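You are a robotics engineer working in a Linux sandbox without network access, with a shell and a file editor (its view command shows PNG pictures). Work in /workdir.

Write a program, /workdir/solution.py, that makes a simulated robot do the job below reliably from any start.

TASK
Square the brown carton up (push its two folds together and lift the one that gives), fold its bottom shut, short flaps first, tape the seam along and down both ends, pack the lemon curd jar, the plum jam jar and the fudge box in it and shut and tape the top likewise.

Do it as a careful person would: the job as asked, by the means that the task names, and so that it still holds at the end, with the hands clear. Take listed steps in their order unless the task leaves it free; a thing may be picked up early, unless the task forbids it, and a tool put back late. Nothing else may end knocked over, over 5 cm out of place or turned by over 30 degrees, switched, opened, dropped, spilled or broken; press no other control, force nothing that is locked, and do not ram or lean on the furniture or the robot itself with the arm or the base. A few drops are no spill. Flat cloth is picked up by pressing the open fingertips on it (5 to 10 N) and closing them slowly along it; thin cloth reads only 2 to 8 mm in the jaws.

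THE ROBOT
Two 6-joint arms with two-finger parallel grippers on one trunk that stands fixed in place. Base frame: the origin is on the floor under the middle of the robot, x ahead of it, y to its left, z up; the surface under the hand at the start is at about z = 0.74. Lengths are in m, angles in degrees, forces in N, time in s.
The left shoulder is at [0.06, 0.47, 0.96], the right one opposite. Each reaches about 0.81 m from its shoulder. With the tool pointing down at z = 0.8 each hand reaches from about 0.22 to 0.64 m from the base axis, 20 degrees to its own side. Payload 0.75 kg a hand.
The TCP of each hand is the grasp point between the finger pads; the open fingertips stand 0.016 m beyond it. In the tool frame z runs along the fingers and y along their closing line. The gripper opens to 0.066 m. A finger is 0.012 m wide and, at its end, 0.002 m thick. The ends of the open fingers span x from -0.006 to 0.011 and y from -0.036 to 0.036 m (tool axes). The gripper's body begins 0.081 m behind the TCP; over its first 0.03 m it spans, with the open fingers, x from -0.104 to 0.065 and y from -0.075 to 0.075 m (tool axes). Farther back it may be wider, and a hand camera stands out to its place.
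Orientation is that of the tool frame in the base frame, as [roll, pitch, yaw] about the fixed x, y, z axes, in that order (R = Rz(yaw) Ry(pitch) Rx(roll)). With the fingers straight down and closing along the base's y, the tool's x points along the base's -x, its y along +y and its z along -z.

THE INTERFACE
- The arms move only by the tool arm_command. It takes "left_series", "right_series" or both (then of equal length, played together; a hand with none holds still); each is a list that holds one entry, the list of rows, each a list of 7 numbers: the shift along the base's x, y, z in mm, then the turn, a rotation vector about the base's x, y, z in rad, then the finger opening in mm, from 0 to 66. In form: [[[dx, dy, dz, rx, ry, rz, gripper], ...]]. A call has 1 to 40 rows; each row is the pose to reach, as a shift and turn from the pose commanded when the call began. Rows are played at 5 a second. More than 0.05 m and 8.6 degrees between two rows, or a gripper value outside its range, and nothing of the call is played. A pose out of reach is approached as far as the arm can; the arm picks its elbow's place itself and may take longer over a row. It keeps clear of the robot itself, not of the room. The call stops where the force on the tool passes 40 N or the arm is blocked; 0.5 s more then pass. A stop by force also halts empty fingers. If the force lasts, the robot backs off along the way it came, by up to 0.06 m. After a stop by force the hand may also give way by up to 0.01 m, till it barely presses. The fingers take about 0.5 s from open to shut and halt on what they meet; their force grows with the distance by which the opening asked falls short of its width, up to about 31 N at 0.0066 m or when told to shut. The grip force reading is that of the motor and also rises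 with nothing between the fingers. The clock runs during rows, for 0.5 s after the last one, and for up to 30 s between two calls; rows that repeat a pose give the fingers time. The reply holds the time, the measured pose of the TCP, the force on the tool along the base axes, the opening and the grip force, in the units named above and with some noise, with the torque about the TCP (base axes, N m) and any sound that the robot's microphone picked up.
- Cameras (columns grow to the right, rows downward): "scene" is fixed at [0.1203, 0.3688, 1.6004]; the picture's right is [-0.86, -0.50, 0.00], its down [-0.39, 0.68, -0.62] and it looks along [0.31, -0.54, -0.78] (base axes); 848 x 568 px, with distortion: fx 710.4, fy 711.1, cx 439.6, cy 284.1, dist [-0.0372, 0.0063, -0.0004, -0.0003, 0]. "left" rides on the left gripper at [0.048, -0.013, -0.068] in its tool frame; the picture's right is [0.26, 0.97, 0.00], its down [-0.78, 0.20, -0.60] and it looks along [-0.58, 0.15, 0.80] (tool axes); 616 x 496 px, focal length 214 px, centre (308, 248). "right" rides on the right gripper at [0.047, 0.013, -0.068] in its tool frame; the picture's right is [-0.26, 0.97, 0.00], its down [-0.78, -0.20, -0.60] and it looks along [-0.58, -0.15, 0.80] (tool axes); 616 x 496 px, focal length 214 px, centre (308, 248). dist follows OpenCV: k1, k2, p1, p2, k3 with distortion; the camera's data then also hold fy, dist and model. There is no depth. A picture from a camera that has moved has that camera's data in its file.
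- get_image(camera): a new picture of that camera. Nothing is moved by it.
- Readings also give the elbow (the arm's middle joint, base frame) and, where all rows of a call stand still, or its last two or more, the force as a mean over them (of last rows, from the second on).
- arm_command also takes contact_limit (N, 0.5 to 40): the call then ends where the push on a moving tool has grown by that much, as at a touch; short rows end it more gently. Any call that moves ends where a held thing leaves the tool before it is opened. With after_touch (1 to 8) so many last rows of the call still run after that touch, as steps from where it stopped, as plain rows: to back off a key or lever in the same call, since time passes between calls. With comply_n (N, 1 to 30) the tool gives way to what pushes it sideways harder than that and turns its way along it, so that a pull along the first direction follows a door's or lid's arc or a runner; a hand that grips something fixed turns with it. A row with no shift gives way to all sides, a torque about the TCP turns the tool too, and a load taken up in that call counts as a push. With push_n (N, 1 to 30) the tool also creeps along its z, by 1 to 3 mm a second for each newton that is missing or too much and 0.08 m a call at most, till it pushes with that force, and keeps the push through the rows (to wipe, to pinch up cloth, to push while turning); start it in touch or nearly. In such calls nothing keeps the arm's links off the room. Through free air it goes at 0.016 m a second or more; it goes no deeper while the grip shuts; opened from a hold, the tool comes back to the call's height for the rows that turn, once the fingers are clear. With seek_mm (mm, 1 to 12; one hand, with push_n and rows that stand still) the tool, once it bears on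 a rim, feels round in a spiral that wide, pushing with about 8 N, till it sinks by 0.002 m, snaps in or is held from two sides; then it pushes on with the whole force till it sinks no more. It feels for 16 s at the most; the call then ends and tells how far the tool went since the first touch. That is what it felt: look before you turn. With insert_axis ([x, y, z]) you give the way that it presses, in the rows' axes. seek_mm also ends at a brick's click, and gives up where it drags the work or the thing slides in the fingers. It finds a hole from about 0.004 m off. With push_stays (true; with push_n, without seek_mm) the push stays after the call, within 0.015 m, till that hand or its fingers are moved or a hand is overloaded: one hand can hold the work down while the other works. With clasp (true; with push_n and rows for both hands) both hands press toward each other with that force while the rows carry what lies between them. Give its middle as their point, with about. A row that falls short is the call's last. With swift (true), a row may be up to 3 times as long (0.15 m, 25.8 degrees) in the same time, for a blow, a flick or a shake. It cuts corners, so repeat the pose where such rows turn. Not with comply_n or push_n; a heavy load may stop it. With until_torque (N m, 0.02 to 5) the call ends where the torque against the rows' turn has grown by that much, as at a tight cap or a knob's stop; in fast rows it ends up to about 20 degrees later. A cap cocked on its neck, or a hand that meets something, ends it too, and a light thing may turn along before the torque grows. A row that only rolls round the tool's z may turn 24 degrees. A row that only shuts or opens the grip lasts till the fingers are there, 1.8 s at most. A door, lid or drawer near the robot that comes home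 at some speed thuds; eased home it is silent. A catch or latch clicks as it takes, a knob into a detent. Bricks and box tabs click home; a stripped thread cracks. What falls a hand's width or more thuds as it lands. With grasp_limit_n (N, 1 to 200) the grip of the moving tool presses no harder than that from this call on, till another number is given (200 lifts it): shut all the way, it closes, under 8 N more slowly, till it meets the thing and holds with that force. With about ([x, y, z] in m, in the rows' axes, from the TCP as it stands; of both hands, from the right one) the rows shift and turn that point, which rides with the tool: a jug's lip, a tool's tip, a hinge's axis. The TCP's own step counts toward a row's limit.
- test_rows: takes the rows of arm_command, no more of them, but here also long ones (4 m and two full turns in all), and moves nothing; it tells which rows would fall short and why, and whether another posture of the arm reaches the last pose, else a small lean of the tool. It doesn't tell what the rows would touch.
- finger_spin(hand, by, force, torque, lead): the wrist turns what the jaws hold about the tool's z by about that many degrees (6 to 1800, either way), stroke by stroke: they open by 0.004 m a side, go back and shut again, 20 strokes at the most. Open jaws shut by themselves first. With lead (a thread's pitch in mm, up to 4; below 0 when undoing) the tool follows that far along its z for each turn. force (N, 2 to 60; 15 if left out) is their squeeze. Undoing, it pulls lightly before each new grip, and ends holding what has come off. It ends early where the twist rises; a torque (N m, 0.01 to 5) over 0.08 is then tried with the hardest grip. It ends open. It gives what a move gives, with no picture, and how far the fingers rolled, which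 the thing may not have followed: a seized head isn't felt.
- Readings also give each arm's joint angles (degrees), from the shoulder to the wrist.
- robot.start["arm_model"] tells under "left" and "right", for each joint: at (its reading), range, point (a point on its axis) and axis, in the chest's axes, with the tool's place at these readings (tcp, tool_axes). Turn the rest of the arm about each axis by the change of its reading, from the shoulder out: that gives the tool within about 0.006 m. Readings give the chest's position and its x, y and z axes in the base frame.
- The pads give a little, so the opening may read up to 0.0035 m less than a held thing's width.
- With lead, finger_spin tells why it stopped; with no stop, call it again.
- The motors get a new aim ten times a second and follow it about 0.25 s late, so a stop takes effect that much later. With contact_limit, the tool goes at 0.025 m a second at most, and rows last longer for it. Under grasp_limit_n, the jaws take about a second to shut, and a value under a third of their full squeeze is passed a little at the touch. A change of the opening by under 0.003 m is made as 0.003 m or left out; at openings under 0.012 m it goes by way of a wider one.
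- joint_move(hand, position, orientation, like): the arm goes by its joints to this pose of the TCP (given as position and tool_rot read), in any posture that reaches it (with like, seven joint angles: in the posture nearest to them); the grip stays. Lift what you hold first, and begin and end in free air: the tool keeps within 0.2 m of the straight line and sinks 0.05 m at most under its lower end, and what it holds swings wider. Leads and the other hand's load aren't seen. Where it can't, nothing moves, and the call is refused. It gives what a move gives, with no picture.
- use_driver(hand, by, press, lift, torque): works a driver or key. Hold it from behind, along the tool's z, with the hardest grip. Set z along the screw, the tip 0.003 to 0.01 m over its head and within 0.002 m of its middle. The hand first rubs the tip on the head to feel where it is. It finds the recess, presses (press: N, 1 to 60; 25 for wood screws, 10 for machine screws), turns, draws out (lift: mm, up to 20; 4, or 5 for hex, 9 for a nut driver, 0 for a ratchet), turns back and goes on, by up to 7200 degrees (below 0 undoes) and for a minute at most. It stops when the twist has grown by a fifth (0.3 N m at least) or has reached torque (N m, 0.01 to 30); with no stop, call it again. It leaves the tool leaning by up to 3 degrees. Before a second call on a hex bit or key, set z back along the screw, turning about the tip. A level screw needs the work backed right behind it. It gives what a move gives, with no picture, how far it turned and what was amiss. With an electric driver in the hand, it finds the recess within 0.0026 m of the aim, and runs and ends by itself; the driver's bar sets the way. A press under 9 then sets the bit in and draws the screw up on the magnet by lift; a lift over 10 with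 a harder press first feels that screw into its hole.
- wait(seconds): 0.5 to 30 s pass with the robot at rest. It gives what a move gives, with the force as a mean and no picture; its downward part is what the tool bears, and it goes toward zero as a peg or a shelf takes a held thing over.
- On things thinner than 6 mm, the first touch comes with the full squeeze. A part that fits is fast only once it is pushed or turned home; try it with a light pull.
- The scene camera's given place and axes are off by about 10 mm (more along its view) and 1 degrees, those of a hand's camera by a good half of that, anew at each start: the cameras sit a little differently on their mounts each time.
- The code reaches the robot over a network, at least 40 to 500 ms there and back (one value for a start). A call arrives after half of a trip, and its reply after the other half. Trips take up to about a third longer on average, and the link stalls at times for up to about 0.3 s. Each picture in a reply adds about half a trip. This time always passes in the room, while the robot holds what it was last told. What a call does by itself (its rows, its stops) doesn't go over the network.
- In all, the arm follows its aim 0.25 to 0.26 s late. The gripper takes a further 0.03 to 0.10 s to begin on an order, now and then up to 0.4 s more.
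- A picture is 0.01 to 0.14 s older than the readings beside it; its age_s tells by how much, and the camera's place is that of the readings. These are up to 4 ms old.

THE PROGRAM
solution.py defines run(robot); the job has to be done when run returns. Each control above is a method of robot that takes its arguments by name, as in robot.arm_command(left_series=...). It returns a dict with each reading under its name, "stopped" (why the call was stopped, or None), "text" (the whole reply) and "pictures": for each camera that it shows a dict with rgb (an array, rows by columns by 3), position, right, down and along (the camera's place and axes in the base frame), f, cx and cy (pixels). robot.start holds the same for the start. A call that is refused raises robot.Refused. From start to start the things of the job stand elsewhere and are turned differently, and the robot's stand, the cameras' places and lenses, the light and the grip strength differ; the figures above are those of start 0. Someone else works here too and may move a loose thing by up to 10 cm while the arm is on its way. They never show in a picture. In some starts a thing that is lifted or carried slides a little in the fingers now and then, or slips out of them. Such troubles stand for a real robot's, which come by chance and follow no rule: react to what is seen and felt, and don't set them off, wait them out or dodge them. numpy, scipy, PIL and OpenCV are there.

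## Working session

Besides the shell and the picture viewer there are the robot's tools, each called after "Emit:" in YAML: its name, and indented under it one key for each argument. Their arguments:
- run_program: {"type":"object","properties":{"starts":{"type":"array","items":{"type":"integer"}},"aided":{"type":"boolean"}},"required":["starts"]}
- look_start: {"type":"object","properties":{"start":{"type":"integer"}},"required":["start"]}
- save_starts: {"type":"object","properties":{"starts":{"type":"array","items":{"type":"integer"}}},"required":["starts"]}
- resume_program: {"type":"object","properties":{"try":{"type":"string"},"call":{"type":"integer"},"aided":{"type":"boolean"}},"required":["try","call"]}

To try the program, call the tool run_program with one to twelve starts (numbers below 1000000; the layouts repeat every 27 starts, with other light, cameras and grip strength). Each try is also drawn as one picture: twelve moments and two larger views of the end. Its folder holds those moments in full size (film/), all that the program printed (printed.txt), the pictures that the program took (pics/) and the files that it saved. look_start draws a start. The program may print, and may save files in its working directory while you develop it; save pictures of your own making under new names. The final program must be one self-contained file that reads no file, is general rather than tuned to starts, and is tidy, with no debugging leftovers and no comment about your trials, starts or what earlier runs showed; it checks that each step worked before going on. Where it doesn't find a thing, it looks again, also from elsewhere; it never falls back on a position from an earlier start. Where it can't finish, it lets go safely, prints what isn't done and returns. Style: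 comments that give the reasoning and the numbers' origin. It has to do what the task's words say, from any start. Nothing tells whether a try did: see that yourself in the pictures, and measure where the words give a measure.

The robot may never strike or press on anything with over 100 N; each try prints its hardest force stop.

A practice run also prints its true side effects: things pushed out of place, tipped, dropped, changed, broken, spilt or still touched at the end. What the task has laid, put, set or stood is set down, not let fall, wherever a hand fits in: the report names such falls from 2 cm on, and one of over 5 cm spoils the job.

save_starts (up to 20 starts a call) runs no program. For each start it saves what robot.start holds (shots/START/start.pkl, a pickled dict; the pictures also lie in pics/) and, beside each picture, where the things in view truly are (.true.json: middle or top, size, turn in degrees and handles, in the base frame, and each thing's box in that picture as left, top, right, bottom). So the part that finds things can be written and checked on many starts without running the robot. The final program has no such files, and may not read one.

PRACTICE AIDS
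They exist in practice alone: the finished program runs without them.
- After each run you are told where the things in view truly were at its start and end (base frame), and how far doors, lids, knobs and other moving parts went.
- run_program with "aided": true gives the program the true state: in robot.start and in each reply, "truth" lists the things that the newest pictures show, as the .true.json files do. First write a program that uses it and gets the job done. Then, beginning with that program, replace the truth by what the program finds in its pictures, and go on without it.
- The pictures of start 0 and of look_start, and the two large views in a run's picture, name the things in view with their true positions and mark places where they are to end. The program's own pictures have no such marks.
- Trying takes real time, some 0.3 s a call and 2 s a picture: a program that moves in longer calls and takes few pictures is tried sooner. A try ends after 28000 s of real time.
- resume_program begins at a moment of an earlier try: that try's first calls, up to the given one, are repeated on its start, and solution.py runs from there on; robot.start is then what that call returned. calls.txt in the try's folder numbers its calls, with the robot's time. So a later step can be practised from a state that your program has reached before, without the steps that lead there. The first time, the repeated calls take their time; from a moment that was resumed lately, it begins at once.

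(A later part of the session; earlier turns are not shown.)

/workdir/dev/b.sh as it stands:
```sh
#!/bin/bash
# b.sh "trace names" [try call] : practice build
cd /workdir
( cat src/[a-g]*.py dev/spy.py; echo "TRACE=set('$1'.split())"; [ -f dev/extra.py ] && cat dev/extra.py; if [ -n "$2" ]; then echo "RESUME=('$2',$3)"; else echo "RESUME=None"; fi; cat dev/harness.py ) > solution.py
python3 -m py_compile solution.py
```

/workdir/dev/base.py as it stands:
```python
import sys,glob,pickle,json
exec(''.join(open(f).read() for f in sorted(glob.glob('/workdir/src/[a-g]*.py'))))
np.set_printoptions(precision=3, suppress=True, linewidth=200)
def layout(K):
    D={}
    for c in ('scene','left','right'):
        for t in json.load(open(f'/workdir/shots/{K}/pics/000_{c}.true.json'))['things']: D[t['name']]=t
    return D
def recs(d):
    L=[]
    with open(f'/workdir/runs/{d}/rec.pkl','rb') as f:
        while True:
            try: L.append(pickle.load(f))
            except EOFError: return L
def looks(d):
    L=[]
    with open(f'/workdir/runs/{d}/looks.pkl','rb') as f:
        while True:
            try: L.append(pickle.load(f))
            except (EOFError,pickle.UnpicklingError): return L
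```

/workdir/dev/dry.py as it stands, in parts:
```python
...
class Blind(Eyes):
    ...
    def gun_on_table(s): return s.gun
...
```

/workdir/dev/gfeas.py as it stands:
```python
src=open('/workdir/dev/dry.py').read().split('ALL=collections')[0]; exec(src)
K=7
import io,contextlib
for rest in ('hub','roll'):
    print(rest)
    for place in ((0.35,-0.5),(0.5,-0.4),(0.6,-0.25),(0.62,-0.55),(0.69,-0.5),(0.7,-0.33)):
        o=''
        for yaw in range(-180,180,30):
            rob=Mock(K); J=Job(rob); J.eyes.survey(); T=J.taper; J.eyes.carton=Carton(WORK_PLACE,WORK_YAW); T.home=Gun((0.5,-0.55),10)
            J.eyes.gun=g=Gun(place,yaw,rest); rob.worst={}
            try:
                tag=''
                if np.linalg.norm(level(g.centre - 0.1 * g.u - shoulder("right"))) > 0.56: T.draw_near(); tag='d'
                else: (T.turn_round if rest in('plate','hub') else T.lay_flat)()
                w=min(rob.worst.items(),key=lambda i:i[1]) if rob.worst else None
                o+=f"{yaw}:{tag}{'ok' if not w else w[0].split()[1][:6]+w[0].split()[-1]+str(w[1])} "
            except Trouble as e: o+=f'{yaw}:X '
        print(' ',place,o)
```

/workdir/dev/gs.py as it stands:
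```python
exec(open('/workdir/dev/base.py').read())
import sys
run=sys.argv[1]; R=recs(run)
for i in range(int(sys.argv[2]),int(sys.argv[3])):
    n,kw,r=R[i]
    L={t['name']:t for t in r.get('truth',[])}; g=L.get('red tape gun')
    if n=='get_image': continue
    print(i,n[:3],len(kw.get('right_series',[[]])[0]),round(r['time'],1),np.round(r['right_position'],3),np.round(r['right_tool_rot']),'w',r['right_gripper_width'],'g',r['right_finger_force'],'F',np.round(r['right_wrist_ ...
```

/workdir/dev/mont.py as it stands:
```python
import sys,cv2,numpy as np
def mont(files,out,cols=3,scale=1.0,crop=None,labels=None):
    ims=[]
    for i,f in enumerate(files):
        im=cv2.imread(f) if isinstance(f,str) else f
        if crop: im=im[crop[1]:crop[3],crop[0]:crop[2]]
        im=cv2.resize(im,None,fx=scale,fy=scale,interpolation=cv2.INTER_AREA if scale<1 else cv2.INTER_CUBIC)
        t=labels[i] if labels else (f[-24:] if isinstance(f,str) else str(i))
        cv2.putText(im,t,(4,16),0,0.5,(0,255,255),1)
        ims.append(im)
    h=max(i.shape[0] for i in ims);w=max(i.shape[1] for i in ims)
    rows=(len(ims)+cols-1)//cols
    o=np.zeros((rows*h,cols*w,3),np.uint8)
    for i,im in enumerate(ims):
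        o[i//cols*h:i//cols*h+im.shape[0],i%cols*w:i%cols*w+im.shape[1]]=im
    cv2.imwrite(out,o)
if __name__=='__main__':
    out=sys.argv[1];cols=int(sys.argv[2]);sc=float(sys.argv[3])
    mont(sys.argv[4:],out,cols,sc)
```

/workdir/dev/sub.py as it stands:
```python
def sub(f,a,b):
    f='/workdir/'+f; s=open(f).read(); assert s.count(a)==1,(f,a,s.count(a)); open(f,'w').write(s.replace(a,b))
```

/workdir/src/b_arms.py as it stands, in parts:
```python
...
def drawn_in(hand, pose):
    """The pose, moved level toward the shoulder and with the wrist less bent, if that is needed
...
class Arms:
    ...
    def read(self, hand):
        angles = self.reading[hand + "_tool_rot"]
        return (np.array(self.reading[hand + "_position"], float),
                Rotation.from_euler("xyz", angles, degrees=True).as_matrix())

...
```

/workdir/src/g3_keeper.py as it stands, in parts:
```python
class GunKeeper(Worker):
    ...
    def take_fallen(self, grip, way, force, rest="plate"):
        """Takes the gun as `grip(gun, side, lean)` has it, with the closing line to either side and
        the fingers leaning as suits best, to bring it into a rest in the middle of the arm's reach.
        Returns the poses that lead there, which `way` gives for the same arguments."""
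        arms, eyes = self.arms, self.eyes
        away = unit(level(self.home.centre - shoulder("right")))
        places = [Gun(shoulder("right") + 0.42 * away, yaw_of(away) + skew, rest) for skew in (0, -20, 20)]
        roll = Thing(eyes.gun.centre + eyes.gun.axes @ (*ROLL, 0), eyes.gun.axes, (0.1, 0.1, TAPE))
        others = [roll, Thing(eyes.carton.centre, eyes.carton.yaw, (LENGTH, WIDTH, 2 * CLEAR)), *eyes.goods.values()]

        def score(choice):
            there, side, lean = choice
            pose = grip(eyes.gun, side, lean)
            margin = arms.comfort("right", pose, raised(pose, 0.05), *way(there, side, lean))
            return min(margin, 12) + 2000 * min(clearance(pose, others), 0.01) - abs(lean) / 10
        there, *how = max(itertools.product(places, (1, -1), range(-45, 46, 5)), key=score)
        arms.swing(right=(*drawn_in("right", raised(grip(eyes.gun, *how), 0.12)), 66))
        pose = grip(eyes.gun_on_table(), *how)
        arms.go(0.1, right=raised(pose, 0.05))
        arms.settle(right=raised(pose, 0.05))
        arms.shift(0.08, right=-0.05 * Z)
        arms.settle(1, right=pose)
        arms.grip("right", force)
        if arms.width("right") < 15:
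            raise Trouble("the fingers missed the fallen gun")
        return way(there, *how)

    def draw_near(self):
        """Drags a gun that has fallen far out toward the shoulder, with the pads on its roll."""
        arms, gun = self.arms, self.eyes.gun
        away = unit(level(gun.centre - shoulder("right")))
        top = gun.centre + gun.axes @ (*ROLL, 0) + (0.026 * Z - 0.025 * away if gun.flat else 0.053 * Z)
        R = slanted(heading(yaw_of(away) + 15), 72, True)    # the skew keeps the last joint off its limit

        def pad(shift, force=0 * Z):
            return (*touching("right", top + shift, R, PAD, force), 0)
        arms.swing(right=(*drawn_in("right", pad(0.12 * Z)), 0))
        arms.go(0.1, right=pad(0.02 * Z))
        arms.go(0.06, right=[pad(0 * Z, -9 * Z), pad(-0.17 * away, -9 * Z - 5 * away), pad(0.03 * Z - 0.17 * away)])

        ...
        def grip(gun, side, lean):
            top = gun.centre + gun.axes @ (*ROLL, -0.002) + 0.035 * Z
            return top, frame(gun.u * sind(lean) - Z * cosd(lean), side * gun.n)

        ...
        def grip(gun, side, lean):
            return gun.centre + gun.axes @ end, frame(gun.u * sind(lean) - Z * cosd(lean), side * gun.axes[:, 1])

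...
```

```bash
cd /workdir; python3 dev/gs.py 098_start3 8 40 | cut -c1-190; echo ...; python3 dev/gs.py 098_start3 108 167 | cut -c1-190; grep -n "def gun_on_table" -A32 src/f_eyes.py; ls runs/098_start11/pics | tail -8
```

```text
8 arm 21 21.2 [ 0.42  -0.57   0.905] [175. -33.  12.] w 0.056 g 0.1 F [ 0. -0.  4.] ([0.468, -0.609, 0.769], -2.0, 0) []
10 arm 7 23.5 [ 0.438 -0.579  0.818] [176. -40.  12.] w 0.056 g 0.2 F [ 1. -0.  2.] ([0.468, -0.609, 0.769], -2.0, 0) []
12 arm 2 24.9 [ 0.434 -0.582  0.8  ] [177. -39.  12.] w 0.056 g 0.1 F [1. 0. 3.] ([0.468, -0.609, 0.769], -2.0, 0) []
13 arm 1 25.8 [ 0.431 -0.581  0.799] [178. -39.  11.] w 0.056 g 0.0 F [-2.  1.  0.] ([0.468, -0.609, 0.769], -2.0, 0) []
14 arm 3 27.1 [ 0.432 -0.581  0.766] [178. -40.  10.] w 0.056 g 0.1 F [-4.  2.  4.] ([0.468, -0.609, 0.769], -2.0, 0) []
15 arm 1 27.9 [ 0.436 -0.581  0.768] [178. -40.  10.] w 0.056 g 0.1 F [-4.  0.  1.] ([0.468, -0.609, 0.769], -2.0, 0) []
16 arm 3 30.3 [ 0.436 -0.582  0.767] [178. -39.  11.] w 0.022 g 15.0 F [-2.  1.  0.] ([0.468, -0.608, 0.769], -2.0, 0) []
17 arm 2 31.4 [ 0.43  -0.58   0.799] [178. -38.  11.] w 0.0217 g 14.8 F [ 4. -3. -8.] ([0.466, -0.605, 0.795], -2.0, 10) []
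18 arm 6 33.7 [ 0.423 -0.579  0.865] [179. -35.  10.] w 0.0 g 4.5 F [ 2. -1.  2.] ([0.451, -0.612, 0.769], -4.0, 0) ['stopped in row 5 (right hand): the held thing left the tool; the command
19 arm 3 35.3 [ 0.422 -0.578  0.865] [179. -35.  11.] w 0.0558 g 0.1 F [-1.  1. -0.] ([0.451, -0.612, 0.769], -4.0, 0) []
20 arm 1 36.1 [ 0.422 -0.578  0.865] [179. -35.  11.] w 0.0558 g 0.0 F [-1.  1. -0.] ([0.451, -0.612, 0.769], -4.0, 0) []
21 arm 3 37.4 [ 0.416 -0.582  0.884] [179. -32.  10.] w 0.0558 g 0.1 F [-0.  0. -5.] ([0.451, -0.612, 0.769], -4.0, 0) []
22 joi 0 38.2 [ 0.415 -0.582  0.888] [179. -32.   9.] w 0.0558 g 0.1 F [ 2. -1. -5.] ([0.451, -0.612, 0.769], -4.0, 0) []
23 arm 26 44.1 [ 0.307 -0.436  1.114] [-169.   -4. -165.] w 0.0658 g 0.1 F [ 0. -1. -4.] ([0.451, -0.612, 0.769], -4.0, 0) []
25 arm 12 47.3 [ 0.312 -0.79   1.119] [-178.  -11. -171.] w 0.0658 g 0.0 F [-6.  6. -6.] ([0.451, -0.612, 0.769], -4.0, 0) []
27 arm 28 54.0 [ 0.405 -0.593  0.912] [175. -36.   9.] w 0.0558 g 0.1 F [ 5. -4. -2.] ([0.451, -0.612, 0.769], -4.0, 0) []
29 arm 7 56.4 [ 0.419 -0.582  0.817] [177. -41.  10.] w 0.0558 g 0.0 F [ 1. -0.  2.] ([0.451, -0.612, 0.769], -4.0, 0) []
31 arm 2 57.7 [ 0.416 -0.586  0.801] [177. -40.  10.] w 0.0558 g 0.1 F [2. 1. 3.] ([0.451, -0.612, 0.769], -4.0, 0) []
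32 arm 1 58.6 [ 0.416 -0.585  0.801] [178. -40.   9.] w 0.0558 g 0.0 F [ 1. -0. -2.] ([0.451, -0.612, 0.769], -4.0, 0) []
33 arm 3 59.8 [ 0.416 -0.584  0.768] [179. -40.   8.] w 0.0558 g 0.0 F [-3.  1.  4.] ([0.451, -0.612, 0.769], -4.0, 0) []
34 arm 1 60.6 [ 0.42  -0.583  0.769] [178. -41.   9.] w 0.0558 g 0.1 F [-3.  1.  3.] ([0.451, -0.612, 0.769], -4.0, 0) []
35 arm 3 63.1 [ 0.421 -0.584  0.769] [178. -41.   9.] w 0.022 g 14.2 F [-2.  0.  2.] ([0.451, -0.612, 0.769], -4.0, 0) []
36 arm 3 64.3 [ 0.416 -0.584  0.802] [178. -39.   9.] w 0.022 g 14.4 F [  4.  -2. -10.] ([0.45, -0.61, 0.797], -3.0, 11) []
37 arm 6 66.1 [ 0.397 -0.591  0.889] [177. -33.   8.] w 0.022 g 13.9 F [  0.  -0. -10.] ([0.443, -0.607, 0.889], -3.0, 15) []
38 arm 3 67.4 [ 0.398 -0.591  0.89 ] [176. -34.   8.] w 0.0217 g 24.2 F [ 2. -1. -7.] ([0.444, -0.606, 0.89], -3.0, 15) []
39 arm 4 68.8 [ 0.39  -0.614  1.021] [173. -30.   5.] w 0.022 g 25.0 F [ 1. -1. -9.] ([0.442, -0.614, 1.024], -3.0, 15) []
...
108 arm 3 193.0 [ 0.429 -0.56   0.802] [178. -39.  10.] w 0.022 g 15.1 F [ 5. -3. -9.] ([0.462, -0.585, 0.797], -2.0, 11) []
109 arm 9 195.5 [ 0.411 -0.575  0.889] [176. -28.   8.] w 0.0217 g 14.6 F [  1.   0. -10.] ([0.456, -0.584, 0.884], -2.0, 20) []
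110 arm 3 196.7 [ 0.411 -0.576  0.89 ] [176. -28.   9.] w 0.0217 g 24.5 F [  1.  -0. -10.] ([0.456, -0.584, 0.885], -2.0, 20) []
111 arm 4 198.5 [ 0.414 -0.586  1.012] [173. -32.   7.] w 0.0 g 19.8 F [ 1. -0.  2.] ([0.372, -0.645, 0.769], 18.0, 0) ['stopped in row 4 (right hand): the held thing left the tool; the comm
112 arm 3 200.2 [ 0.414 -0.586  1.012] [173. -32.   7.] w 0.0558 g 0.1 F [2. 1. 1.] ([0.372, -0.645, 0.769], 18.0, 0) []
113 joi 0 201.0 [ 0.41  -0.585  1.01 ] [174. -31.   7.] w 0.0558 g 0.1 F [-4.  1. -3.] ([0.372, -0.645, 0.769], 18.0, 0) []
114 arm 26 206.9 [ 0.308 -0.431  1.117] [-170.   -3. -166.] w 0.0658 g 0.0 F [ 1. -0. -4.] ([0.372, -0.645, 0.769], 18.0, 0) []
116 arm 12 210.1 [ 0.316 -0.791  1.117] [-177.  -10. -171.] w 0.0658 g 0.1 F [-6.  7. -5.] ([0.372, -0.645, 0.769], 18.0, 0) []
118 arm 25 216.4 [ 0.324 -0.644  0.91 ] [-179.  -34.   27.] w 0.0558 g 0.0 F [ 3. -4. -1.] ([0.372, -0.645, 0.769], 18.0, 0) []
120 arm 3 218.0 [ 0.335 -0.638  0.809] [-179.  -38.   29.] w 0.0558 g 0.1 F [ 0. -0.  2.] ([0.372, -0.645, 0.769], 18.0, 0) []
122 arm 2 219.3 [ 0.336 -0.637  0.799] [-179.  -38.   29.] w 0.0558 g 0.1 F [ 0. -2.  2.] ([0.372, -0.645, 0.769], 18.0, 0) []
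123 arm 3 220.5 [ 0.336 -0.63   0.766] [-178.  -39.   29.] w 0.0558 g 0.0 F [-3.  2.  3.] ([0.372, -0.645, 0.769], 18.0, 0) []
124 arm 1 221.3 [ 0.338 -0.635  0.765] [-179.  -39.   29.] w 0.0558 g 0.1 F [-2.  4.  3.] ([0.372, -0.645, 0.769], 18.0, 0) []
125 arm 3 224.0 [ 0.339 -0.637  0.765] [-179.  -39.   29.] w 0.022 g 14.9 F [-3.  4.  2.] ([0.372, -0.646, 0.769], 18.0, 0) []
126 arm 3 225.2 [ 0.332 -0.636  0.801] [-178.  -37.   28.] w 0.022 g 14.5 F [  3.  -3. -10.] ([0.37, -0.643, 0.8], 18.0, 12) []
127 arm 3 226.5 [ 0.321 -0.64   0.891] [-178.  -33.   27.] w 0.022 g 14.4 F [ 1. -0. -9.] ([0.366, -0.638, 0.896], 19.0, 13) []
128 arm 3 227.7 [ 0.32  -0.64   0.892] [-178.  -33.   27.] w 0.0217 g 24.4 F [ 0. -1. -9.] ([0.366, -0.639, 0.897], 19.0, 13) []
129 arm 3 228.9 [ 0.318 -0.655  1.026] [-178.  -29.   23.] w 0.0215 g 24.5 F [ 0. -0. -8.] ([0.367, -0.643, 1.032], 19.0, 15) []
131 arm 8 231.6 [ 0.381 -0.463  1.027] [-179.  -29.   60.] w 0.0217 g 24.3 F [ 4. -2. -4.] ([0.405, -0.422, 1.036], 56.0, 15) []
132 arm 10 234.2 [ 0.418 -0.593  1.034] [172. -32.   7.] w 0.0217 g 25.0 F [ 8. -3. -2.] ([0.468, -0.591, 1.033], -2.0, 16) []
133 arm 10 236.9 [ 0.438 -0.562  0.814] [177. -41.  11.] w 0.0217 g 24.6 F [ 0. -0. -1.] ([0.472, -0.588, 0.805], -2.0, 13) []
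134 arm 4 238.3 [ 0.438 -0.561  0.779] [177. -41.  11.] w 0.0217 g 25.1 F [-2.  0.  2.] ([0.47, -0.589, 0.774], -3.0, 2) []
135 arm 1 239.1 [ 0.438 -0.56   0.774] [178. -41.  10.] w 0.0217 g 24.9 F [-4.  0.  3.] ([0.469, -0.588, 0.77], -3.0, 1) []
136 arm 1 239.9 [ 0.439 -0.56   0.772] [178. -42.  10.] w 0.0217 g 24.8 F [-6.  3. 13.] ([0.471, -0.589, 0.769], -3.0, 0) []
137 arm 1 240.8 [ 0.439 -0.56   0.772] [178. -42.  10.] w 0.0217 g 24.6 F [-1.  0.  1.] ([0.471, -0.589, 0.769], -3.0, 0) []
138 arm 3 242.2 [ 0.438 -0.56   0.771] [179. -42.   9.] w 0.0498 g 0.1 F [ 1.  0. -4.] ([0.471, -0.589, 0.769], -3.0, 0) []
139 arm 3 243.4 [ 0.437 -0.563  0.814] [178. -40.  10.] w 0.0498 g 0.0 F [ 3. -1. -6.] ([0.471, -0.589, 0.769], -3.0, 0) []
140 arm 7 245.5 [ 0.423 -0.571  0.907] [176. -35.   9.] w 0.0498 g 0.1 F [ 0.  0. -4.] ([0.471, -0.589, 0.769], -3.0, 0) []
142 arm 1 246.6 [ 0.422 -0.572  0.908] [176. -35.   9.] w 0.0558 g 0.0 F [ 4. -2. -2.] ([0.471, -0.589, 0.769], -3.0, 0) []
144 arm 8 249.2 [ 0.44  -0.561  0.818] [177. -41.  10.] w 0.0558 g 0.0 F [ 1. -1.  2.] ([0.471, -0.589, 0.769], -3.0, 0) []
146 arm 2 250.5 [ 0.437 -0.561  0.802] [177. -41.  10.] w 0.0558 g 0.1 F [2. 1. 3.] ([0.471, -0.589, 0.769], -3.0, 0) []
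147 arm 3 251.7 [ 0.434 -0.557  0.765] [178. -41.  10.] w 0.0558 g 0.1 F [-3.  1.  4.] ([0.471, -0.589, 0.769], -3.0, 0) []
148 arm 1 252.5 [ 0.439 -0.559  0.767] [179. -41.  10.] w 0.0558 g 0.1 F [-4.  2. -0.] ([0.471, -0.589, 0.769], -3.0, 0) []
149 arm 3 254.9 [ 0.438 -0.561  0.766] [178. -40.  10.] w 0.022 g 15.2 F [-2.  1. -0.] ([0.471, -0.589, 0.769], -3.0, 0) []
150 arm 3 256.2 [ 0.433 -0.56   0.803] [178. -39.  10.] w 0.022 g 15.1 F [ 5. -2. -9.] ([0.469, -0.586, 0.799], -3.0, 12) []
151 arm 9 258.6 [ 0.415 -0.576  0.889] [176. -28.   8.] w 0.022 g 15.2 F [  1.  -0. -10.] ([0.464, -0.585, 0.888], -3.0, 18) []
152 arm 3 259.9 [ 0.416 -0.576  0.89 ] [175. -28.   9.] w 0.022 g 24.9 F [ 3. -1. -7.] ([0.465, -0.585, 0.889], -2.0, 18) []
153 arm 4 261.5 [ 0.414 -0.593  1.026] [172. -31.   7.] w 0.022 g 24.8 F [ 3. -1. -7.] ([0.467, -0.591, 1.031], -2.0, 13) []
155 arm 28 268.2 [ 0.473 -0.475  1.017] [ 174.   34. -178.] w 0.022 g 24.8 F [-6. -0. -4.] ([0.47, -0.495, 0.978], 93.0, 90) []
156 arm 3 269.4 [ 0.478 -0.465  0.954] [ 173.   35. -175.] w 0.022 g 25.4 F [ 0.  0. -0.] ([0.476, -0.494, 0.915], 90.0, 90) []
157 arm 3 270.9 [ 0.479 -0.466  0.954] [ 173.   35. -176.] w 0.0658 g 0.1 F [-2.  0.  0.] ([0.477, -0.387, 0.838], 89.0, 90) []
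158 arm 5 272.5 [ 0.478 -0.474  1.035] [ 175.   34. -177.] w 0.0658 g 0.0 F [ 1.  0. -5.] ([0.477, -0.387, 0.838], 89.0, 90) []
159 arm 8 274.8 [ 0.286 -0.33   1.136] [-170.    1. -166.] w 0.0658 g 0.1 F [ 0. -0. -4.] ([0.477, -0.387, 0.838], 89.0, 90) []
161 arm 14 278.5 [ 0.285 -0.695  1.136] [-176.  -10. -171.] w 0.0658 g 0.1 F [-4.  4. -5.] None []
163 arm 3 290.5 [ 0.286 -0.696  1.136] [-176.   -9. -171.] w 0.0558 g 0.0 F [-1.  1. -0.] None []
164 arm 12 293.5 [ 0.286 -0.385  1.12 ] [-170.   -0. -165.] w 0.0658 g 0.0 F [4. 2. 4.] ([0.477, -0.387, 0.838], 89.0, 90) []
166 arm 13 297.0 [ 0.283 -0.742  1.116] [-177.  -10. -171.] w 0.0658 g 0.1 F [-4.  5. -3.] None []
229:    def gun_on_table(self):
230-        before = self.gun
231-        if not self.find_gun([before.rest], self.views("right"), before.values, 0.12, 30):
232-            raise Trouble("the gun is not to be seen")
233-        return self.unmoved("gun", before, self.gun)
234-
235-    def gun_in_hand(self):
236-        """Measures how the gun sits in the fingers. It can slide and turn in the pads' plane."""
237-        offset, turn = self.gun_grip
238-        view, = self.views("right")
239-        view.pose, view.slack = (0 * Z, np.eye(3)), (0.002, 0.01)
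240-
241-        def grip(values):
242-            axes = from_vector(values[3:]) @ turn
243-            return values[:3] + axes @ turn.T @ offset, axes
244-        fit = self.match(lambda values: gun_layers(*grip(values)), np.zeros(6), [0.012, 0.002, 0.008, 0.03, 0.2, 0.03], [view])
245-        if not fit:
246-            raise Trouble("the gun is not seen in the fingers")
247-        self.gun_grip = grip(fit.values)
248-
249-    def roller(self):
250-        """How far the roller is from where it is reckoned to be, by the left camera; or None."""
251-        (p, R), (offset, turn), (view,) = self.arms.pose("right"), self.gun_grip, self.views("left")
252-        view.pose = self.arms.pose("left")
253-        fit = self.match(lambda v: roller_layers(p + R @ offset + v[:3], R @ turn @ from_vector(v[3:])),
254-                         np.zeros(6), [0.015] * 3 + [0.003] * 3, [view])
255-        return fit and fit.values[:3]
256-
257-    def strip(self, top, tail=0.04):
258-        """How plainly the hands see tape on both sides of the seam, every 0.01 m along it and
259-        down the end walls. Each camera counts for the faces that are turned to it."""
260-        box, half = self.carton, LENGTH / 2 + CARD
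261-        stations = [(along * X + top * Z, Z) for along in np.linspace(-0.095, 0.095, 20)]
128_right.json
128_right.png
133_right.json
133_right.png
136_right.json
136_right.png
138_right.json
138_right.png
```

```bash
cd /workdir; ls runs/098_start11/pics | grep png | tail -8; python3 dev/mont.py v/a.png 3 0.7 $(ls runs/098_start11/pics/*.png | tail -6)
```

```text
111_right.png
114_right.png
123_right.png
125_right.png
128_right.png
133_right.png
136_right.png
138_right.png
```

View /workdir/v/a.png

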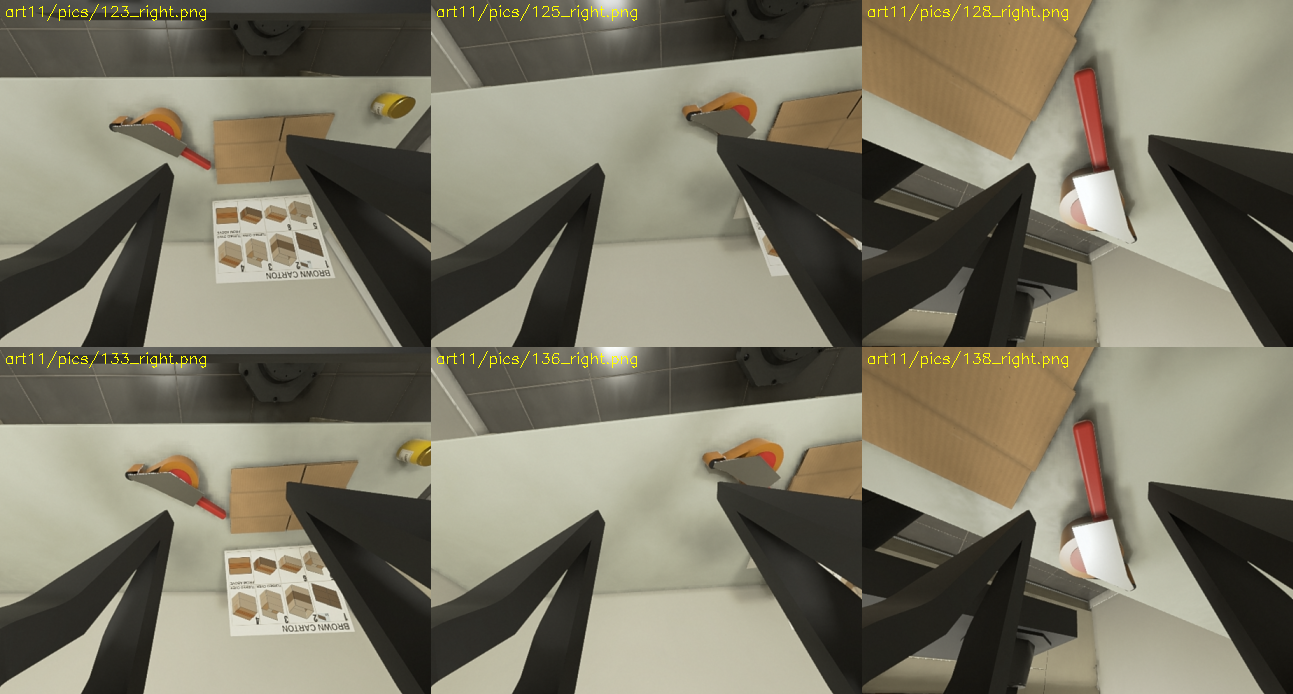

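```bash
cd /workdir; python3 - <<'E'
exec(open('dev/sub.py').read())
f='src/g3_keeper.py'
sub(f,'drawn_in("right", pad(0.12 * Z))','drawn_in("right", (top + 0.12 * Z, R))')
sub(f,'''        pose = grip(eyes.gun_on_table(), *how)
''','''        with contextlib.suppress(Trouble):    # from close by, the plate's glare may hide the gun
            eyes.gun_on_table()
        pose = grip(eyes.gun, *how)
''')
E
python3 dev/gfeas.py | cut -c1-220 | tail -7; rm -f dev/extra_gun.py; mv dev/extra.py dev/extra_gun.py; bash dev/b.sh "none"; cat src/g3_keeper.py | sed -n 62,100p
```

```text
roll
  (0.35, -0.5) -180:ok -150:ok -120:ok -90:ok -60:ok -30:ok 0:ok 30:ok 60:ok 90:ok 120:ok 150:ok 
  (0.5, -0.4) -180:ok -150:ok -120:ok -90:ok -60:ok -30:ok 0:ok 30:ok 60:ok 90:ok 120:ok 150:ok 
  (0.6, -0.25) -180:dok -150:dok -120:dok -90:dok -60:dok -30:ok 0:ok 30:ok 60:ok 90:ok 120:dok 150:dok 
  (0.62, -0.55) -180:dok -150:dok -120:dok -90:dok -60:ok -30:ok 0:ok 30:ok 60:ok 90:dok 120:dok 150:dok 
  (0.69, -0.5) -180:dok -150:dok -120:dok -90:dok -60:ddraw_nstretch5 -30:ok 0:ok 30:ok 60:dok 90:dok 120:dok 150:dok 
  (0.7, -0.33) -180:dok -150:dok -120:dok -90:ddraw_nstretch4 -60:X -30:X 0:ok 30:X 60:X 90:X 120:dok 150:dok 
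        arms.swing(right=self.over_gun(pose, 0.28))
        arms.swing(right=raised(pose, 0.04))
        arms.set_down("right", 0.04)
        arms.release("right", 50)
        eyes.gun = self.home
        arms.shift(0.1, right=0.046 * Z)
        arms.swing(right=self.over_gun(pose, 0.15))
        eyes.gun_on_table()

    def take_fallen(self, grip, way, force, rest="plate"):
        """Takes the gun as `grip(gun, side, lean)` has it, with the closing line to either side and
        the fingers leaning as suits best, to bring it into a rest in the middle of the arm's reach.
        Returns the poses that lead there, which `way` gives for the same arguments."""
        arms, eyes = self.arms, self.eyes
        away = unit(level(self.home.centre - shoulder("right")))
        places = [Gun(shoulder("right") + 0.42 * away, yaw_of(away) + skew, rest) for skew in (0, -20, 20)]
        roll = Thing(eyes.gun.centre + eyes.gun.axes @ (*ROLL, 0), eyes.gun.axes, (0.1, 0.1, TAPE))
        others = [roll, Thing(eyes.carton.centre, eyes.carton.yaw, (LENGTH, WIDTH, 2 * CLEAR)), *eyes.goods.values()]

        def score(choice):
            there, side, lean = choice
            pose = grip(eyes.gun, side, lean)
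            margin = arms.comfort("right", pose, raised(pose, 0.05), *way(there, side, lean))
            return min(margin, 12) + 2000 * min(clearance(pose, others), 0.01) - abs(lean) / 10
        there, *how = max(itertools.product(places, (1, -1), range(-45, 46, 5)), key=score)
        arms.swing(right=(*drawn_in("right", raised(grip(eyes.gun, *how), 0.12)), 66))
        with contextlib.suppress(Trouble):    # from close by, the plate's glare may hide the gun
            eyes.gun_on_table()
        pose = grip(eyes.gun, *how)
        arms.go(0.1, right=raised(pose, 0.05))
        arms.settle(right=raised(pose, 0.05))
        arms.shift(0.08, right=-0.05 * Z)
        arms.settle(1, right=pose)
        arms.grip("right", force)
        if arms.width("right") < 15:
            raise Trouble("the fingers missed the fallen gun")
        return way(there, *how)

    def draw_near(self):
```

```bash
cd /workdir; python3 dev/dry.py all | grep -v "is taped" | cut -c1-200 | tail -12; cat src/[a-g]*.py > solution.py; python3 -m py_compile solution.py; awk 'length>120' solution.py | wc -l; wc solution.py
```

```text
7 697; <8 right fudge box off 0.030 tilt 45 to [ 0.36 -0.8 ]>
25 658; <26 left fudge box off 0.015 tilt 40 to [0.33  0.108]>
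26 737; 
r pick:1196<move_good:1253 q2 [(8, 4)]
r pick:1201<move_good:1253 q2 [(8, 4)]
l pick:1196<move_good:1253 q2 [(26, 5)]
l pick:1201<move_good:1253 q2 [(26, 5)]
16
  2209  14619 114421 solution.py
```

Emit:
run_program:
  starts: [56,63,13,3,23]

```text
start 56: the program ran to its end; ended at 691 s after 439 calls; force stops 0; side effects: none; picture: runs/099_start56/film.png
truly, at the start (base frame, m): brown carton middle [0.448, -0.247, 0.742], turned -100.0 degrees; lemon curd jar middle [0.333, 0.067, 0.772], turned -86.0 degrees; brown carton inside top [0.407, -0.24, 0.818], turned -100.0 degrees; plum jam jar middle [0.444, 0.003, 0.772], turned -6.0 degrees; fudge box middle [0.425, 0.104, 0.757], turned -56.0 degrees; brown carton left bottom flap middle [0.372, -0.203, 0.748], turned to 0.0 degrees (shut 90.0, open 0.0); brown carton back bottom flap middle [0.338, -0.38, 0.751], turned to 0.0 degrees (shut 90.0, open 0.0); brown carton front bottom flap middle [0.363, -0.232, 0.742], turned to 0.0 degrees (shut 90.0, open 0.0); brown carton right bottom flap middle [0.336, -0.41, 0.744], turned to -0.0 degrees (shut 90.0, open 0.0); brown carton back wall middle [0.423, -0.395, 0.751], turned to 178.0 degrees (shut 90.0, open 0.0); brown carton left wall middle [0.454, -0.217, 0.748], turned to 2.0 degrees (shut 90.0, open 0.0); brown carton right wall middle [0.417, -0.425, 0.744], turned to 2.0 degrees (shut 90.0, open 0.0); brown carton left top flap middle [0.535, -0.232, 0.748], turned to 0.0 degrees (shut 90.0, open 0.0); brown carton back top flap middle [0.508, -0.41, 0.751], turned to 0.0 degrees (shut 90.0, open 0.0); brown carton front top flap middle [0.533, -0.262, 0.742], turned to 0.0 degrees (shut 90.0, open 0.0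); brown carton right top flap middle [0.499, -0.439, 0.744], turned to -0.0 degrees (shut 90.0, open 0.0)
truly, at the end (base frame, m): brown carton middle [0.338, -0.157, 0.79], turned 155.0 degrees; brown carton front top flap middle [0.354, -0.122, 0.838], turned to 90.3 degrees (shut 90.0, open 0.0); brown carton left top flap middle [0.429, -0.116, 0.831], turned to 95.1 degrees (shut 90.0, open 0.0); red tape gun middle [0.479, -0.615, 0.769], turned -6.0 degrees; brown carton left wall middle [0.464, -0.131, 0.79], turned to 87.4 degrees (shut 90.0, open 0.0); brown carton right top flap middle [0.306, -0.055, 0.834], turned to 90.0 degrees (shut 90.0, open 0.0); brown carton back top flap middle [0.381, -0.049, 0.838], turned to 90.3 degrees (shut 90.0, open 0.0)
truly, parts that move: brown carton left bottom flap turns from 90 (shut) to 0 (open) degrees: 0 at the start, 0 to 167.1 on the way, 89.8 at the end; brown carton back bottom flap turns from 90 (shut) to 0 (open) degrees: 0 at the start, 0 to 90.4 on the way, 90 at the end; brown carton front bottom flap turns from 90 (shut) to 0 (open) degrees: 0 at the start, -1.5 to 90.4 on the way, 90 at the end; brown carton right bottom flap turns from 90 (shut) to 0 (open) degrees: -0 at the start, -0 to 168.3 on the way, 89.7 at the end; brown carton back wall turns from 90 (shut) to 0 (open) degrees: 178 at the start, 45 to 178 on the way, 92.6 at the end; brown carton left wall turns from 90 (shut) to 0 (open) degrees: 2 at the start, 2 to 135 on the way, 87.4 at the end; brown carton right wall turns from 90 (shut) to 0 (open) degrees: 2 at the start, 2 to 135 on the way, 87.4 at the end; brown carton left top flap turns from 90 (shut) to 0 (open) degrees: 0 at the start, 0 to 167.1 on the way, 95.1 at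 the end
The bottom is taped.
The top is taped.

start 63: the program ran to its end; ended at 874 s after 458 calls; force stops 0; side effects: none; picture: runs/099_start63/film.png
truly, at the start (base frame, m): brown carton middle [0.395, -0.143, 0.742], turned -77.0 degrees; lemon curd jar middle [0.343, 0.057, 0.772], turned -19.0 degrees; brown carton inside top [0.354, -0.152, 0.818], turned -77.0 degrees; plum jam jar middle [0.458, 0.06, 0.772], turned -75.0 degrees; fudge box middle [0.501, 0.159, 0.757], turned -50.0 degrees; brown carton front bottom flap middle [0.311, -0.162, 0.742], turned to 0.0 degrees (shut 90.0, open 0.0); brown carton left wall middle [0.388, -0.114, 0.748], turned to 2.0 degrees (shut 90.0, open 0.0); brown carton left bottom flap middle [0.308, -0.132, 0.748], turned to 0.0 degrees (shut 90.0, open 0.0); brown carton back wall middle [0.428, -0.289, 0.751], turned to 178.0 degrees (shut 90.0, open 0.0); brown carton back bottom flap middle [0.343, -0.308, 0.751], turned to 0.0 degrees (shut 90.0, open 0.0); brown carton right wall middle [0.434, -0.319, 0.744], turned to 2.0 degrees (shut 90.0, open 0.0); brown carton right bottom flap middle [0.354, -0.337, 0.744], turned to -0.0 degrees (shut 90.0, open 0.0); brown carton left top flap middle [0.469, -0.096, 0.748], turned to 0.0 degrees (shut 90.0, open 0.0); brown carton front top flap middle [0.479, -0.124, 0.742], turned to 0.0 degrees (shut 90.0, open 0.0); brown carton back top flap middle [0.512, -0.27, 0.751], turned to 0.0 degrees (shut 90.0, open 0.0); brown carton right top flap middle [0.515, -0.301, 0.744], turned to -0.0 degrees (shut 90.0, open 0.0)
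truly, at the end (base frame, m): brown carton middle [0.348, -0.149, 0.79], turned 155.0 degrees; red tape gun middle [0.45, -0.554, 0.769], turned -4.0 degrees; brown carton front top flap middle [0.364, -0.115, 0.838], turned to 90.3 degrees (shut 90.0, open 0.0); brown carton left top flap middle [0.439, -0.109, 0.829], turned to 97.2 degrees (shut 90.0, open 0.0); brown carton left wall middle [0.474, -0.124, 0.79], turned to 87.4 degrees (shut 90.0, open 0.0); brown carton right top flap middle [0.316, -0.048, 0.834], turned to 90.0 degrees (shut 90.0, open 0.0); brown carton back top flap middle [0.391, -0.042, 0.838], turned to 90.3 degrees (shut 90.0, open 0.0)
truly, parts that move: brown carton front bottom flap turns from 90 (shut) to 0 (open) degrees: 0 at the start, -2.3 to 90.5 on the way, 90 at the end; brown carton left wall turns from 90 (shut) to 0 (open) degrees: 2 at the start, 2 to 135 on the way, 87.4 at the end; brown carton left bottom flap turns from 90 (shut) to 0 (open) degrees: 0 at the start, 0 to 170.1 on the way, 89.8 at the end; brown carton back wall turns from 90 (shut) to 0 (open) degrees: 178 at the start, 45 to 178 on the way, 92.6 at the end; brown carton back bottom flap turns from 90 (shut) to 0 (open) degrees: 0 at the start, 0 to 90.4 on the way, 90 at the end; brown carton right wall turns from 90 (shut) to 0 (open) degrees: 2 at the start, 2 to 135 on the way, 87.4 at the end; brown carton right bottom flap turns from 90 (shut) to 0 (open) degrees: -0 at the start, -0 to 167.4 on the way, 89.7 at the end; brown carton left top flap turns from 90 (shut) to 0 (open) degrees: 0 at the start, 0 to 168.6 on the way, 97.2 at the end
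Trouble: the fudge box is not where it was
The bottom is taped.
The top is taped.

start 13: the program ran to its end; ended at 794 s after 452 calls; force stops 0; side effects: none; picture: runs/099_start13/film.png
truly, at the start (base frame, m): brown carton middle [0.472, -0.096, 0.742], turned -91.0 degrees; lemon curd jar middle [0.579, 0.043, 0.772], turned 123.0 degrees; brown carton inside top [0.43, -0.095, 0.818], turned -91.0 degrees; plum jam jar middle [0.304, 0.055, 0.772], turned 7.0 degrees; fudge box middle [0.456, 0.077, 0.757], turned -31.0 degrees; brown carton back wall middle [0.469, -0.246, 0.751], turned to 178.0 degrees (shut 90.0, open 0.0); brown carton back bottom flap middle [0.383, -0.244, 0.751], turned to 0.0 degrees (shut 90.0, open 0.0); brown carton back top flap middle [0.555, -0.248, 0.751], turned to 0.0 degrees (shut 90.0, open 0.0); brown carton front bottom flap middle [0.386, -0.095, 0.742], turned to 0.0 degrees (shut 90.0, open 0.0); brown carton left wall middle [0.472, -0.066, 0.748], turned to 2.0 degrees (shut 90.0, open 0.0); brown carton front top flap middle [0.558, -0.098, 0.742], turned to 0.0 degrees (shut 90.0, open 0.0); brown carton left bottom flap middle [0.39, -0.065, 0.748], turned to 0.0 degrees (shut 90.0, open 0.0); brown carton left top flap middle [0.555, -0.068, 0.748], turned to 0.0 degrees (shut 90.0, open 0.0); red tape gun middle [0.478, -0.551, 0.769], turned 15.0 degrees
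truly, at the end (base frame, m): brown carton middle [0.345, -0.154, 0.79], turned 157.0 degrees; red tape gun middle [0.476, -0.541, 0.769], turned 15.0 degrees; brown carton front top flap middle [0.36, -0.119, 0.838], turned to 90.3 degrees (shut 90.0, open 0.0); brown carton left top flap middle [0.436, -0.11, 0.829], turned to 97.8 degrees (shut 90.0, open 0.0); brown carton left wall middle [0.471, -0.124, 0.79], turned to 87.9 degrees (shut 90.0, open 0.0); brown carton right top flap middle [0.31, -0.054, 0.834], turned to 90.0 degrees (shut 90.0, open 0.0); brown carton back top flap middle [0.386, -0.046, 0.838], turned to 90.3 degrees (shut 90.0, open 0.0)
truly, parts that move: brown carton back wall turns from 90 (shut) to 0 (open) degrees: 178 at the start, 45 to 178 on the way, 92.1 at the end; brown carton back bottom flap turns from 90 (shut) to 0 (open) degrees: 0 at the start, 0 to 90.5 on the way, 90 at the end; brown carton back top flap turns from 90 (shut) to 0 (open) degrees: 0 at the start, -53.9 to 90.4 on the way, 90.3 at the end; brown carton front bottom flap turns from 90 (shut) to 0 (open) degrees: 0 at the start, -2.8 to 90.5 on the way, 90 at the end; brown carton left wall turns from 90 (shut) to 0 (open) degrees: 2 at the start, 2 to 135 on the way, 87.9 at the end; brown carton front top flap turns from 90 (shut) to 0 (open) degrees: 0 at the start, -65.7 to 90.4 on the way, 90.3 at the end; brown carton left bottom flap turns from 90 (shut) to 0 (open) degrees: 0 at the start, 0 to 169.2 on the way, 89.8 at the end; brown carton left top flap turns from 90 (shut) to 0 (open) degrees: 0 at the start, 0 to 168.4 on the way, 97.8 at the end
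The bottom is taped.
The top is taped.

start 3: the program ran to its end; ended at 714 s after 434 calls; force stops 0; side effects: none; picture: runs/099_start3/film.png
truly, at the start (base frame, m): lemon curd jar middle [0.385, -0.052, 0.772], turned -82.0 degrees; brown carton inside top [0.468, -0.268, 0.818], turned -95.0 degrees; plum jam jar middle [0.503, 0.044, 0.772], turned -117.0 degrees; fudge box middle [0.31, 0.05, 0.757], turned 42.0 degrees; brown carton back bottom flap middle [0.41, -0.413, 0.751], turned to 0.0 degrees (shut 90.0, open 0.0); brown carton right bottom flap middle [0.411, -0.444, 0.744], turned to -0.0 degrees (shut 90.0, open 0.0); brown carton back wall middle [0.496, -0.421, 0.751], turned to 178.0 degrees (shut 90.0, open 0.0); brown carton front bottom flap middle [0.424, -0.264, 0.742], turned to 0.0 degrees (shut 90.0, open 0.0); brown carton right wall middle [0.493, -0.451, 0.744], turned to 2.0 degrees (shut 90.0, open 0.0); brown carton left bottom flap middle [0.43, -0.234, 0.748], turned to 0.0 degrees (shut 90.0, open 0.0); brown carton left wall middle [0.512, -0.242, 0.748], turned to 2.0 degrees (shut 90.0, open 0.0); brown carton back top flap middle [0.582, -0.429, 0.751], turned to 0.0 degrees (shut 90.0, open 0.0); brown carton right top flap middle [0.575, -0.459, 0.744], turned to -0.0 degrees (shut 90.0, open 0.0); brown carton front top flap middle [0.596, -0.28, 0.742], turned to 0.0 degrees (shut 90.0, open 0.0); red tape gun middle [0.468, -0.609, 0.769], turned -2.0 degrees; brown carton left top flap middle [0.594, -0.25, 0.748], turned to 0.0 degrees (shut 90.0, open 0.0)
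truly, at the end (base frame, m): brown carton middle [0.328, -0.168, 0.79], turned 157.0 degrees; brown carton front top flap middle [0.342, -0.133, 0.838], turned to 90.3 degrees (shut 90.0, open 0.0); red tape gun middle [0.471, -0.603, 0.769], turned -2.0 degrees; brown carton left top flap middle [0.417, -0.124, 0.83], turned to 95.6 degrees (shut 90.0, open 0.0); brown carton left wall middle [0.453, -0.137, 0.79], turned to 87.4 degrees (shut 90.0, open 0.0); brown carton right top flap middle [0.292, -0.068, 0.834], turned to 90.0 degrees (shut 90.0, open 0.0); brown carton front bottom flap middle [0.342, -0.133, 0.742], turned to 90.0 degrees (shut 90.0, open 0.0); brown carton back top flap middle [0.366, -0.059, 0.838], turned to 90.3 degrees (shut 90.0, open 0.0)
truly, parts that move: brown carton back bottom flap turns from 90 (shut) to 0 (open) degrees: 0 at the start, 0 to 90.5 on the way, 90 at the end; brown carton right bottom flap turns from 90 (shut) to 0 (open) degrees: -0 at the start, -0 to 168.4 on the way, 89.7 at the end; brown carton back wall turns from 90 (shut) to 0 (open) degrees: 178 at the start, 45 to 178 on the way, 92.6 at the end; brown carton front bottom flap turns from 90 (shut) to 0 (open) degrees: 0 at the start, -3.8 to 90.5 on the way, 90 at the end; brown carton right wall turns from 90 (shut) to 0 (open) degrees: 2 at the start, 2 to 135 on the way, 87.4 at the end; brown carton left bottom flap turns from 90 (shut) to 0 (open) degrees: 0 at the start, 0 to 168.4 on the way, 89.8 at the end; brown carton left wall turns from 90 (shut) to 0 (open) degrees: 2 at the start, 2 to 135 on the way, 87.4 at the end; brown carton back top flap turns from 90 (shut) to 0 (open) degrees: 0 at the start, -55.5 to 90.4 on the way, 90.3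 at the end
Trouble: the second jar is not where it was
The bottom is taped.
The top is taped.

start 23: the program ran to its end; ended at 869 s after 458 calls; force stops 0; side effects: none; picture: runs/099_start23/film.png
truly, at the start (base frame, m): brown carton middle [0.398, -0.055, 0.742], turned -103.0 degrees; lemon curd jar middle [0.295, 0.125, 0.772], turned 153.0 degrees; brown carton inside top [0.357, -0.046, 0.818], turned -103.0 degrees; plum jam jar middle [0.435, 0.204, 0.772], turned -59.0 degrees; fudge box middle [0.546, 0.124, 0.757], turned -6.0 degrees; brown carton left bottom flap middle [0.325, -0.007, 0.748], turned to 0.0 degrees (shut 90.0, open 0.0); brown carton left wall middle [0.405, -0.026, 0.748], turned to 2.0 degrees (shut 90.0, open 0.0); brown carton front bottom flap middle [0.314, -0.035, 0.742], turned to 0.0 degrees (shut 90.0, open 0.0); brown carton back bottom flap middle [0.279, -0.181, 0.751], turned to 0.0 degrees (shut 90.0, open 0.0); brown carton right bottom flap middle [0.276, -0.211, 0.744], turned to -0.0 degrees (shut 90.0, open 0.0); brown carton left top flap middle [0.485, -0.045, 0.748], turned to 0.0 degrees (shut 90.0, open 0.0); brown carton back wall middle [0.363, -0.201, 0.751], turned to 178.0 degrees (shut 90.0, open 0.0); brown carton right wall middle [0.356, -0.231, 0.744], turned to 2.0 degrees (shut 90.0, open 0.0); brown carton front top flap middle [0.482, -0.075, 0.742], turned to 0.0 degrees (shut 90.0, open 0.0); brown carton back top flap middle [0.447, -0.221, 0.751], turned to 0.0 degrees (shut 90.0, open 0.0); brown carton right top flap middle [0.436, -0.25, 0.744], turned to -0.0 degrees (shut 90.0, open 0.0)
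truly, at the end (base frame, m): brown carton middle [0.342, -0.157, 0.79], turned 156.0 degrees; red tape gun middle [0.446, -0.472, 0.769], turned -12.0 degrees; brown carton front top flap middle [0.357, -0.122, 0.838], turned to 90.3 degrees (shut 90.0, open 0.0); brown carton left top flap middle [0.432, -0.115, 0.831], turned to 95.4 degrees (shut 90.0, open 0.0); brown carton right top flap middle [0.308, -0.056, 0.834], turned to 90.0 degrees (shut 90.0, open 0.0); brown carton left wall middle [0.468, -0.129, 0.79], turned to 87.4 degrees (shut 90.0, open 0.0); brown carton back top flap middle [0.383, -0.049, 0.838], turned to 90.3 degrees (shut 90.0, open 0.0)
truly, parts that move: brown carton left bottom flap turns from 90 (shut) to 0 (open) degrees: 0 at the start, 0 to 169 on the way, 89.8 at the end; brown carton left wall turns from 90 (shut) to 0 (open) degrees: 2 at the start, 2 to 135 on the way, 87.4 at the end; brown carton front bottom flap turns from 90 (shut) to 0 (open) degrees: 0 at the start, -1.1 to 90.5 on the way, 90.1 at the end; brown carton back bottom flap turns from 90 (shut) to 0 (open) degrees: 0 at the start, 0 to 90.5 on the way, 90 at the end; brown carton right bottom flap turns from 90 (shut) to 0 (open) degrees: -0 at the start, -0 to 164.9 on the way, 89.7 at the end; brown carton left top flap turns from 90 (shut) to 0 (open) degrees: 0 at the start, 0 to 166.9 on the way, 95.4 at the end; brown carton back wall turns from 90 (shut) to 0 (open) degrees: 178 at the start, 45 to 178 on the way, 92.6 at the end; brown carton right wall turns from 90 (shut) to 0 (open) degrees: 2 at the start, 2 to 135 on the way, 87.4 at the end
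The bottom is taped.
The top is taped.
```

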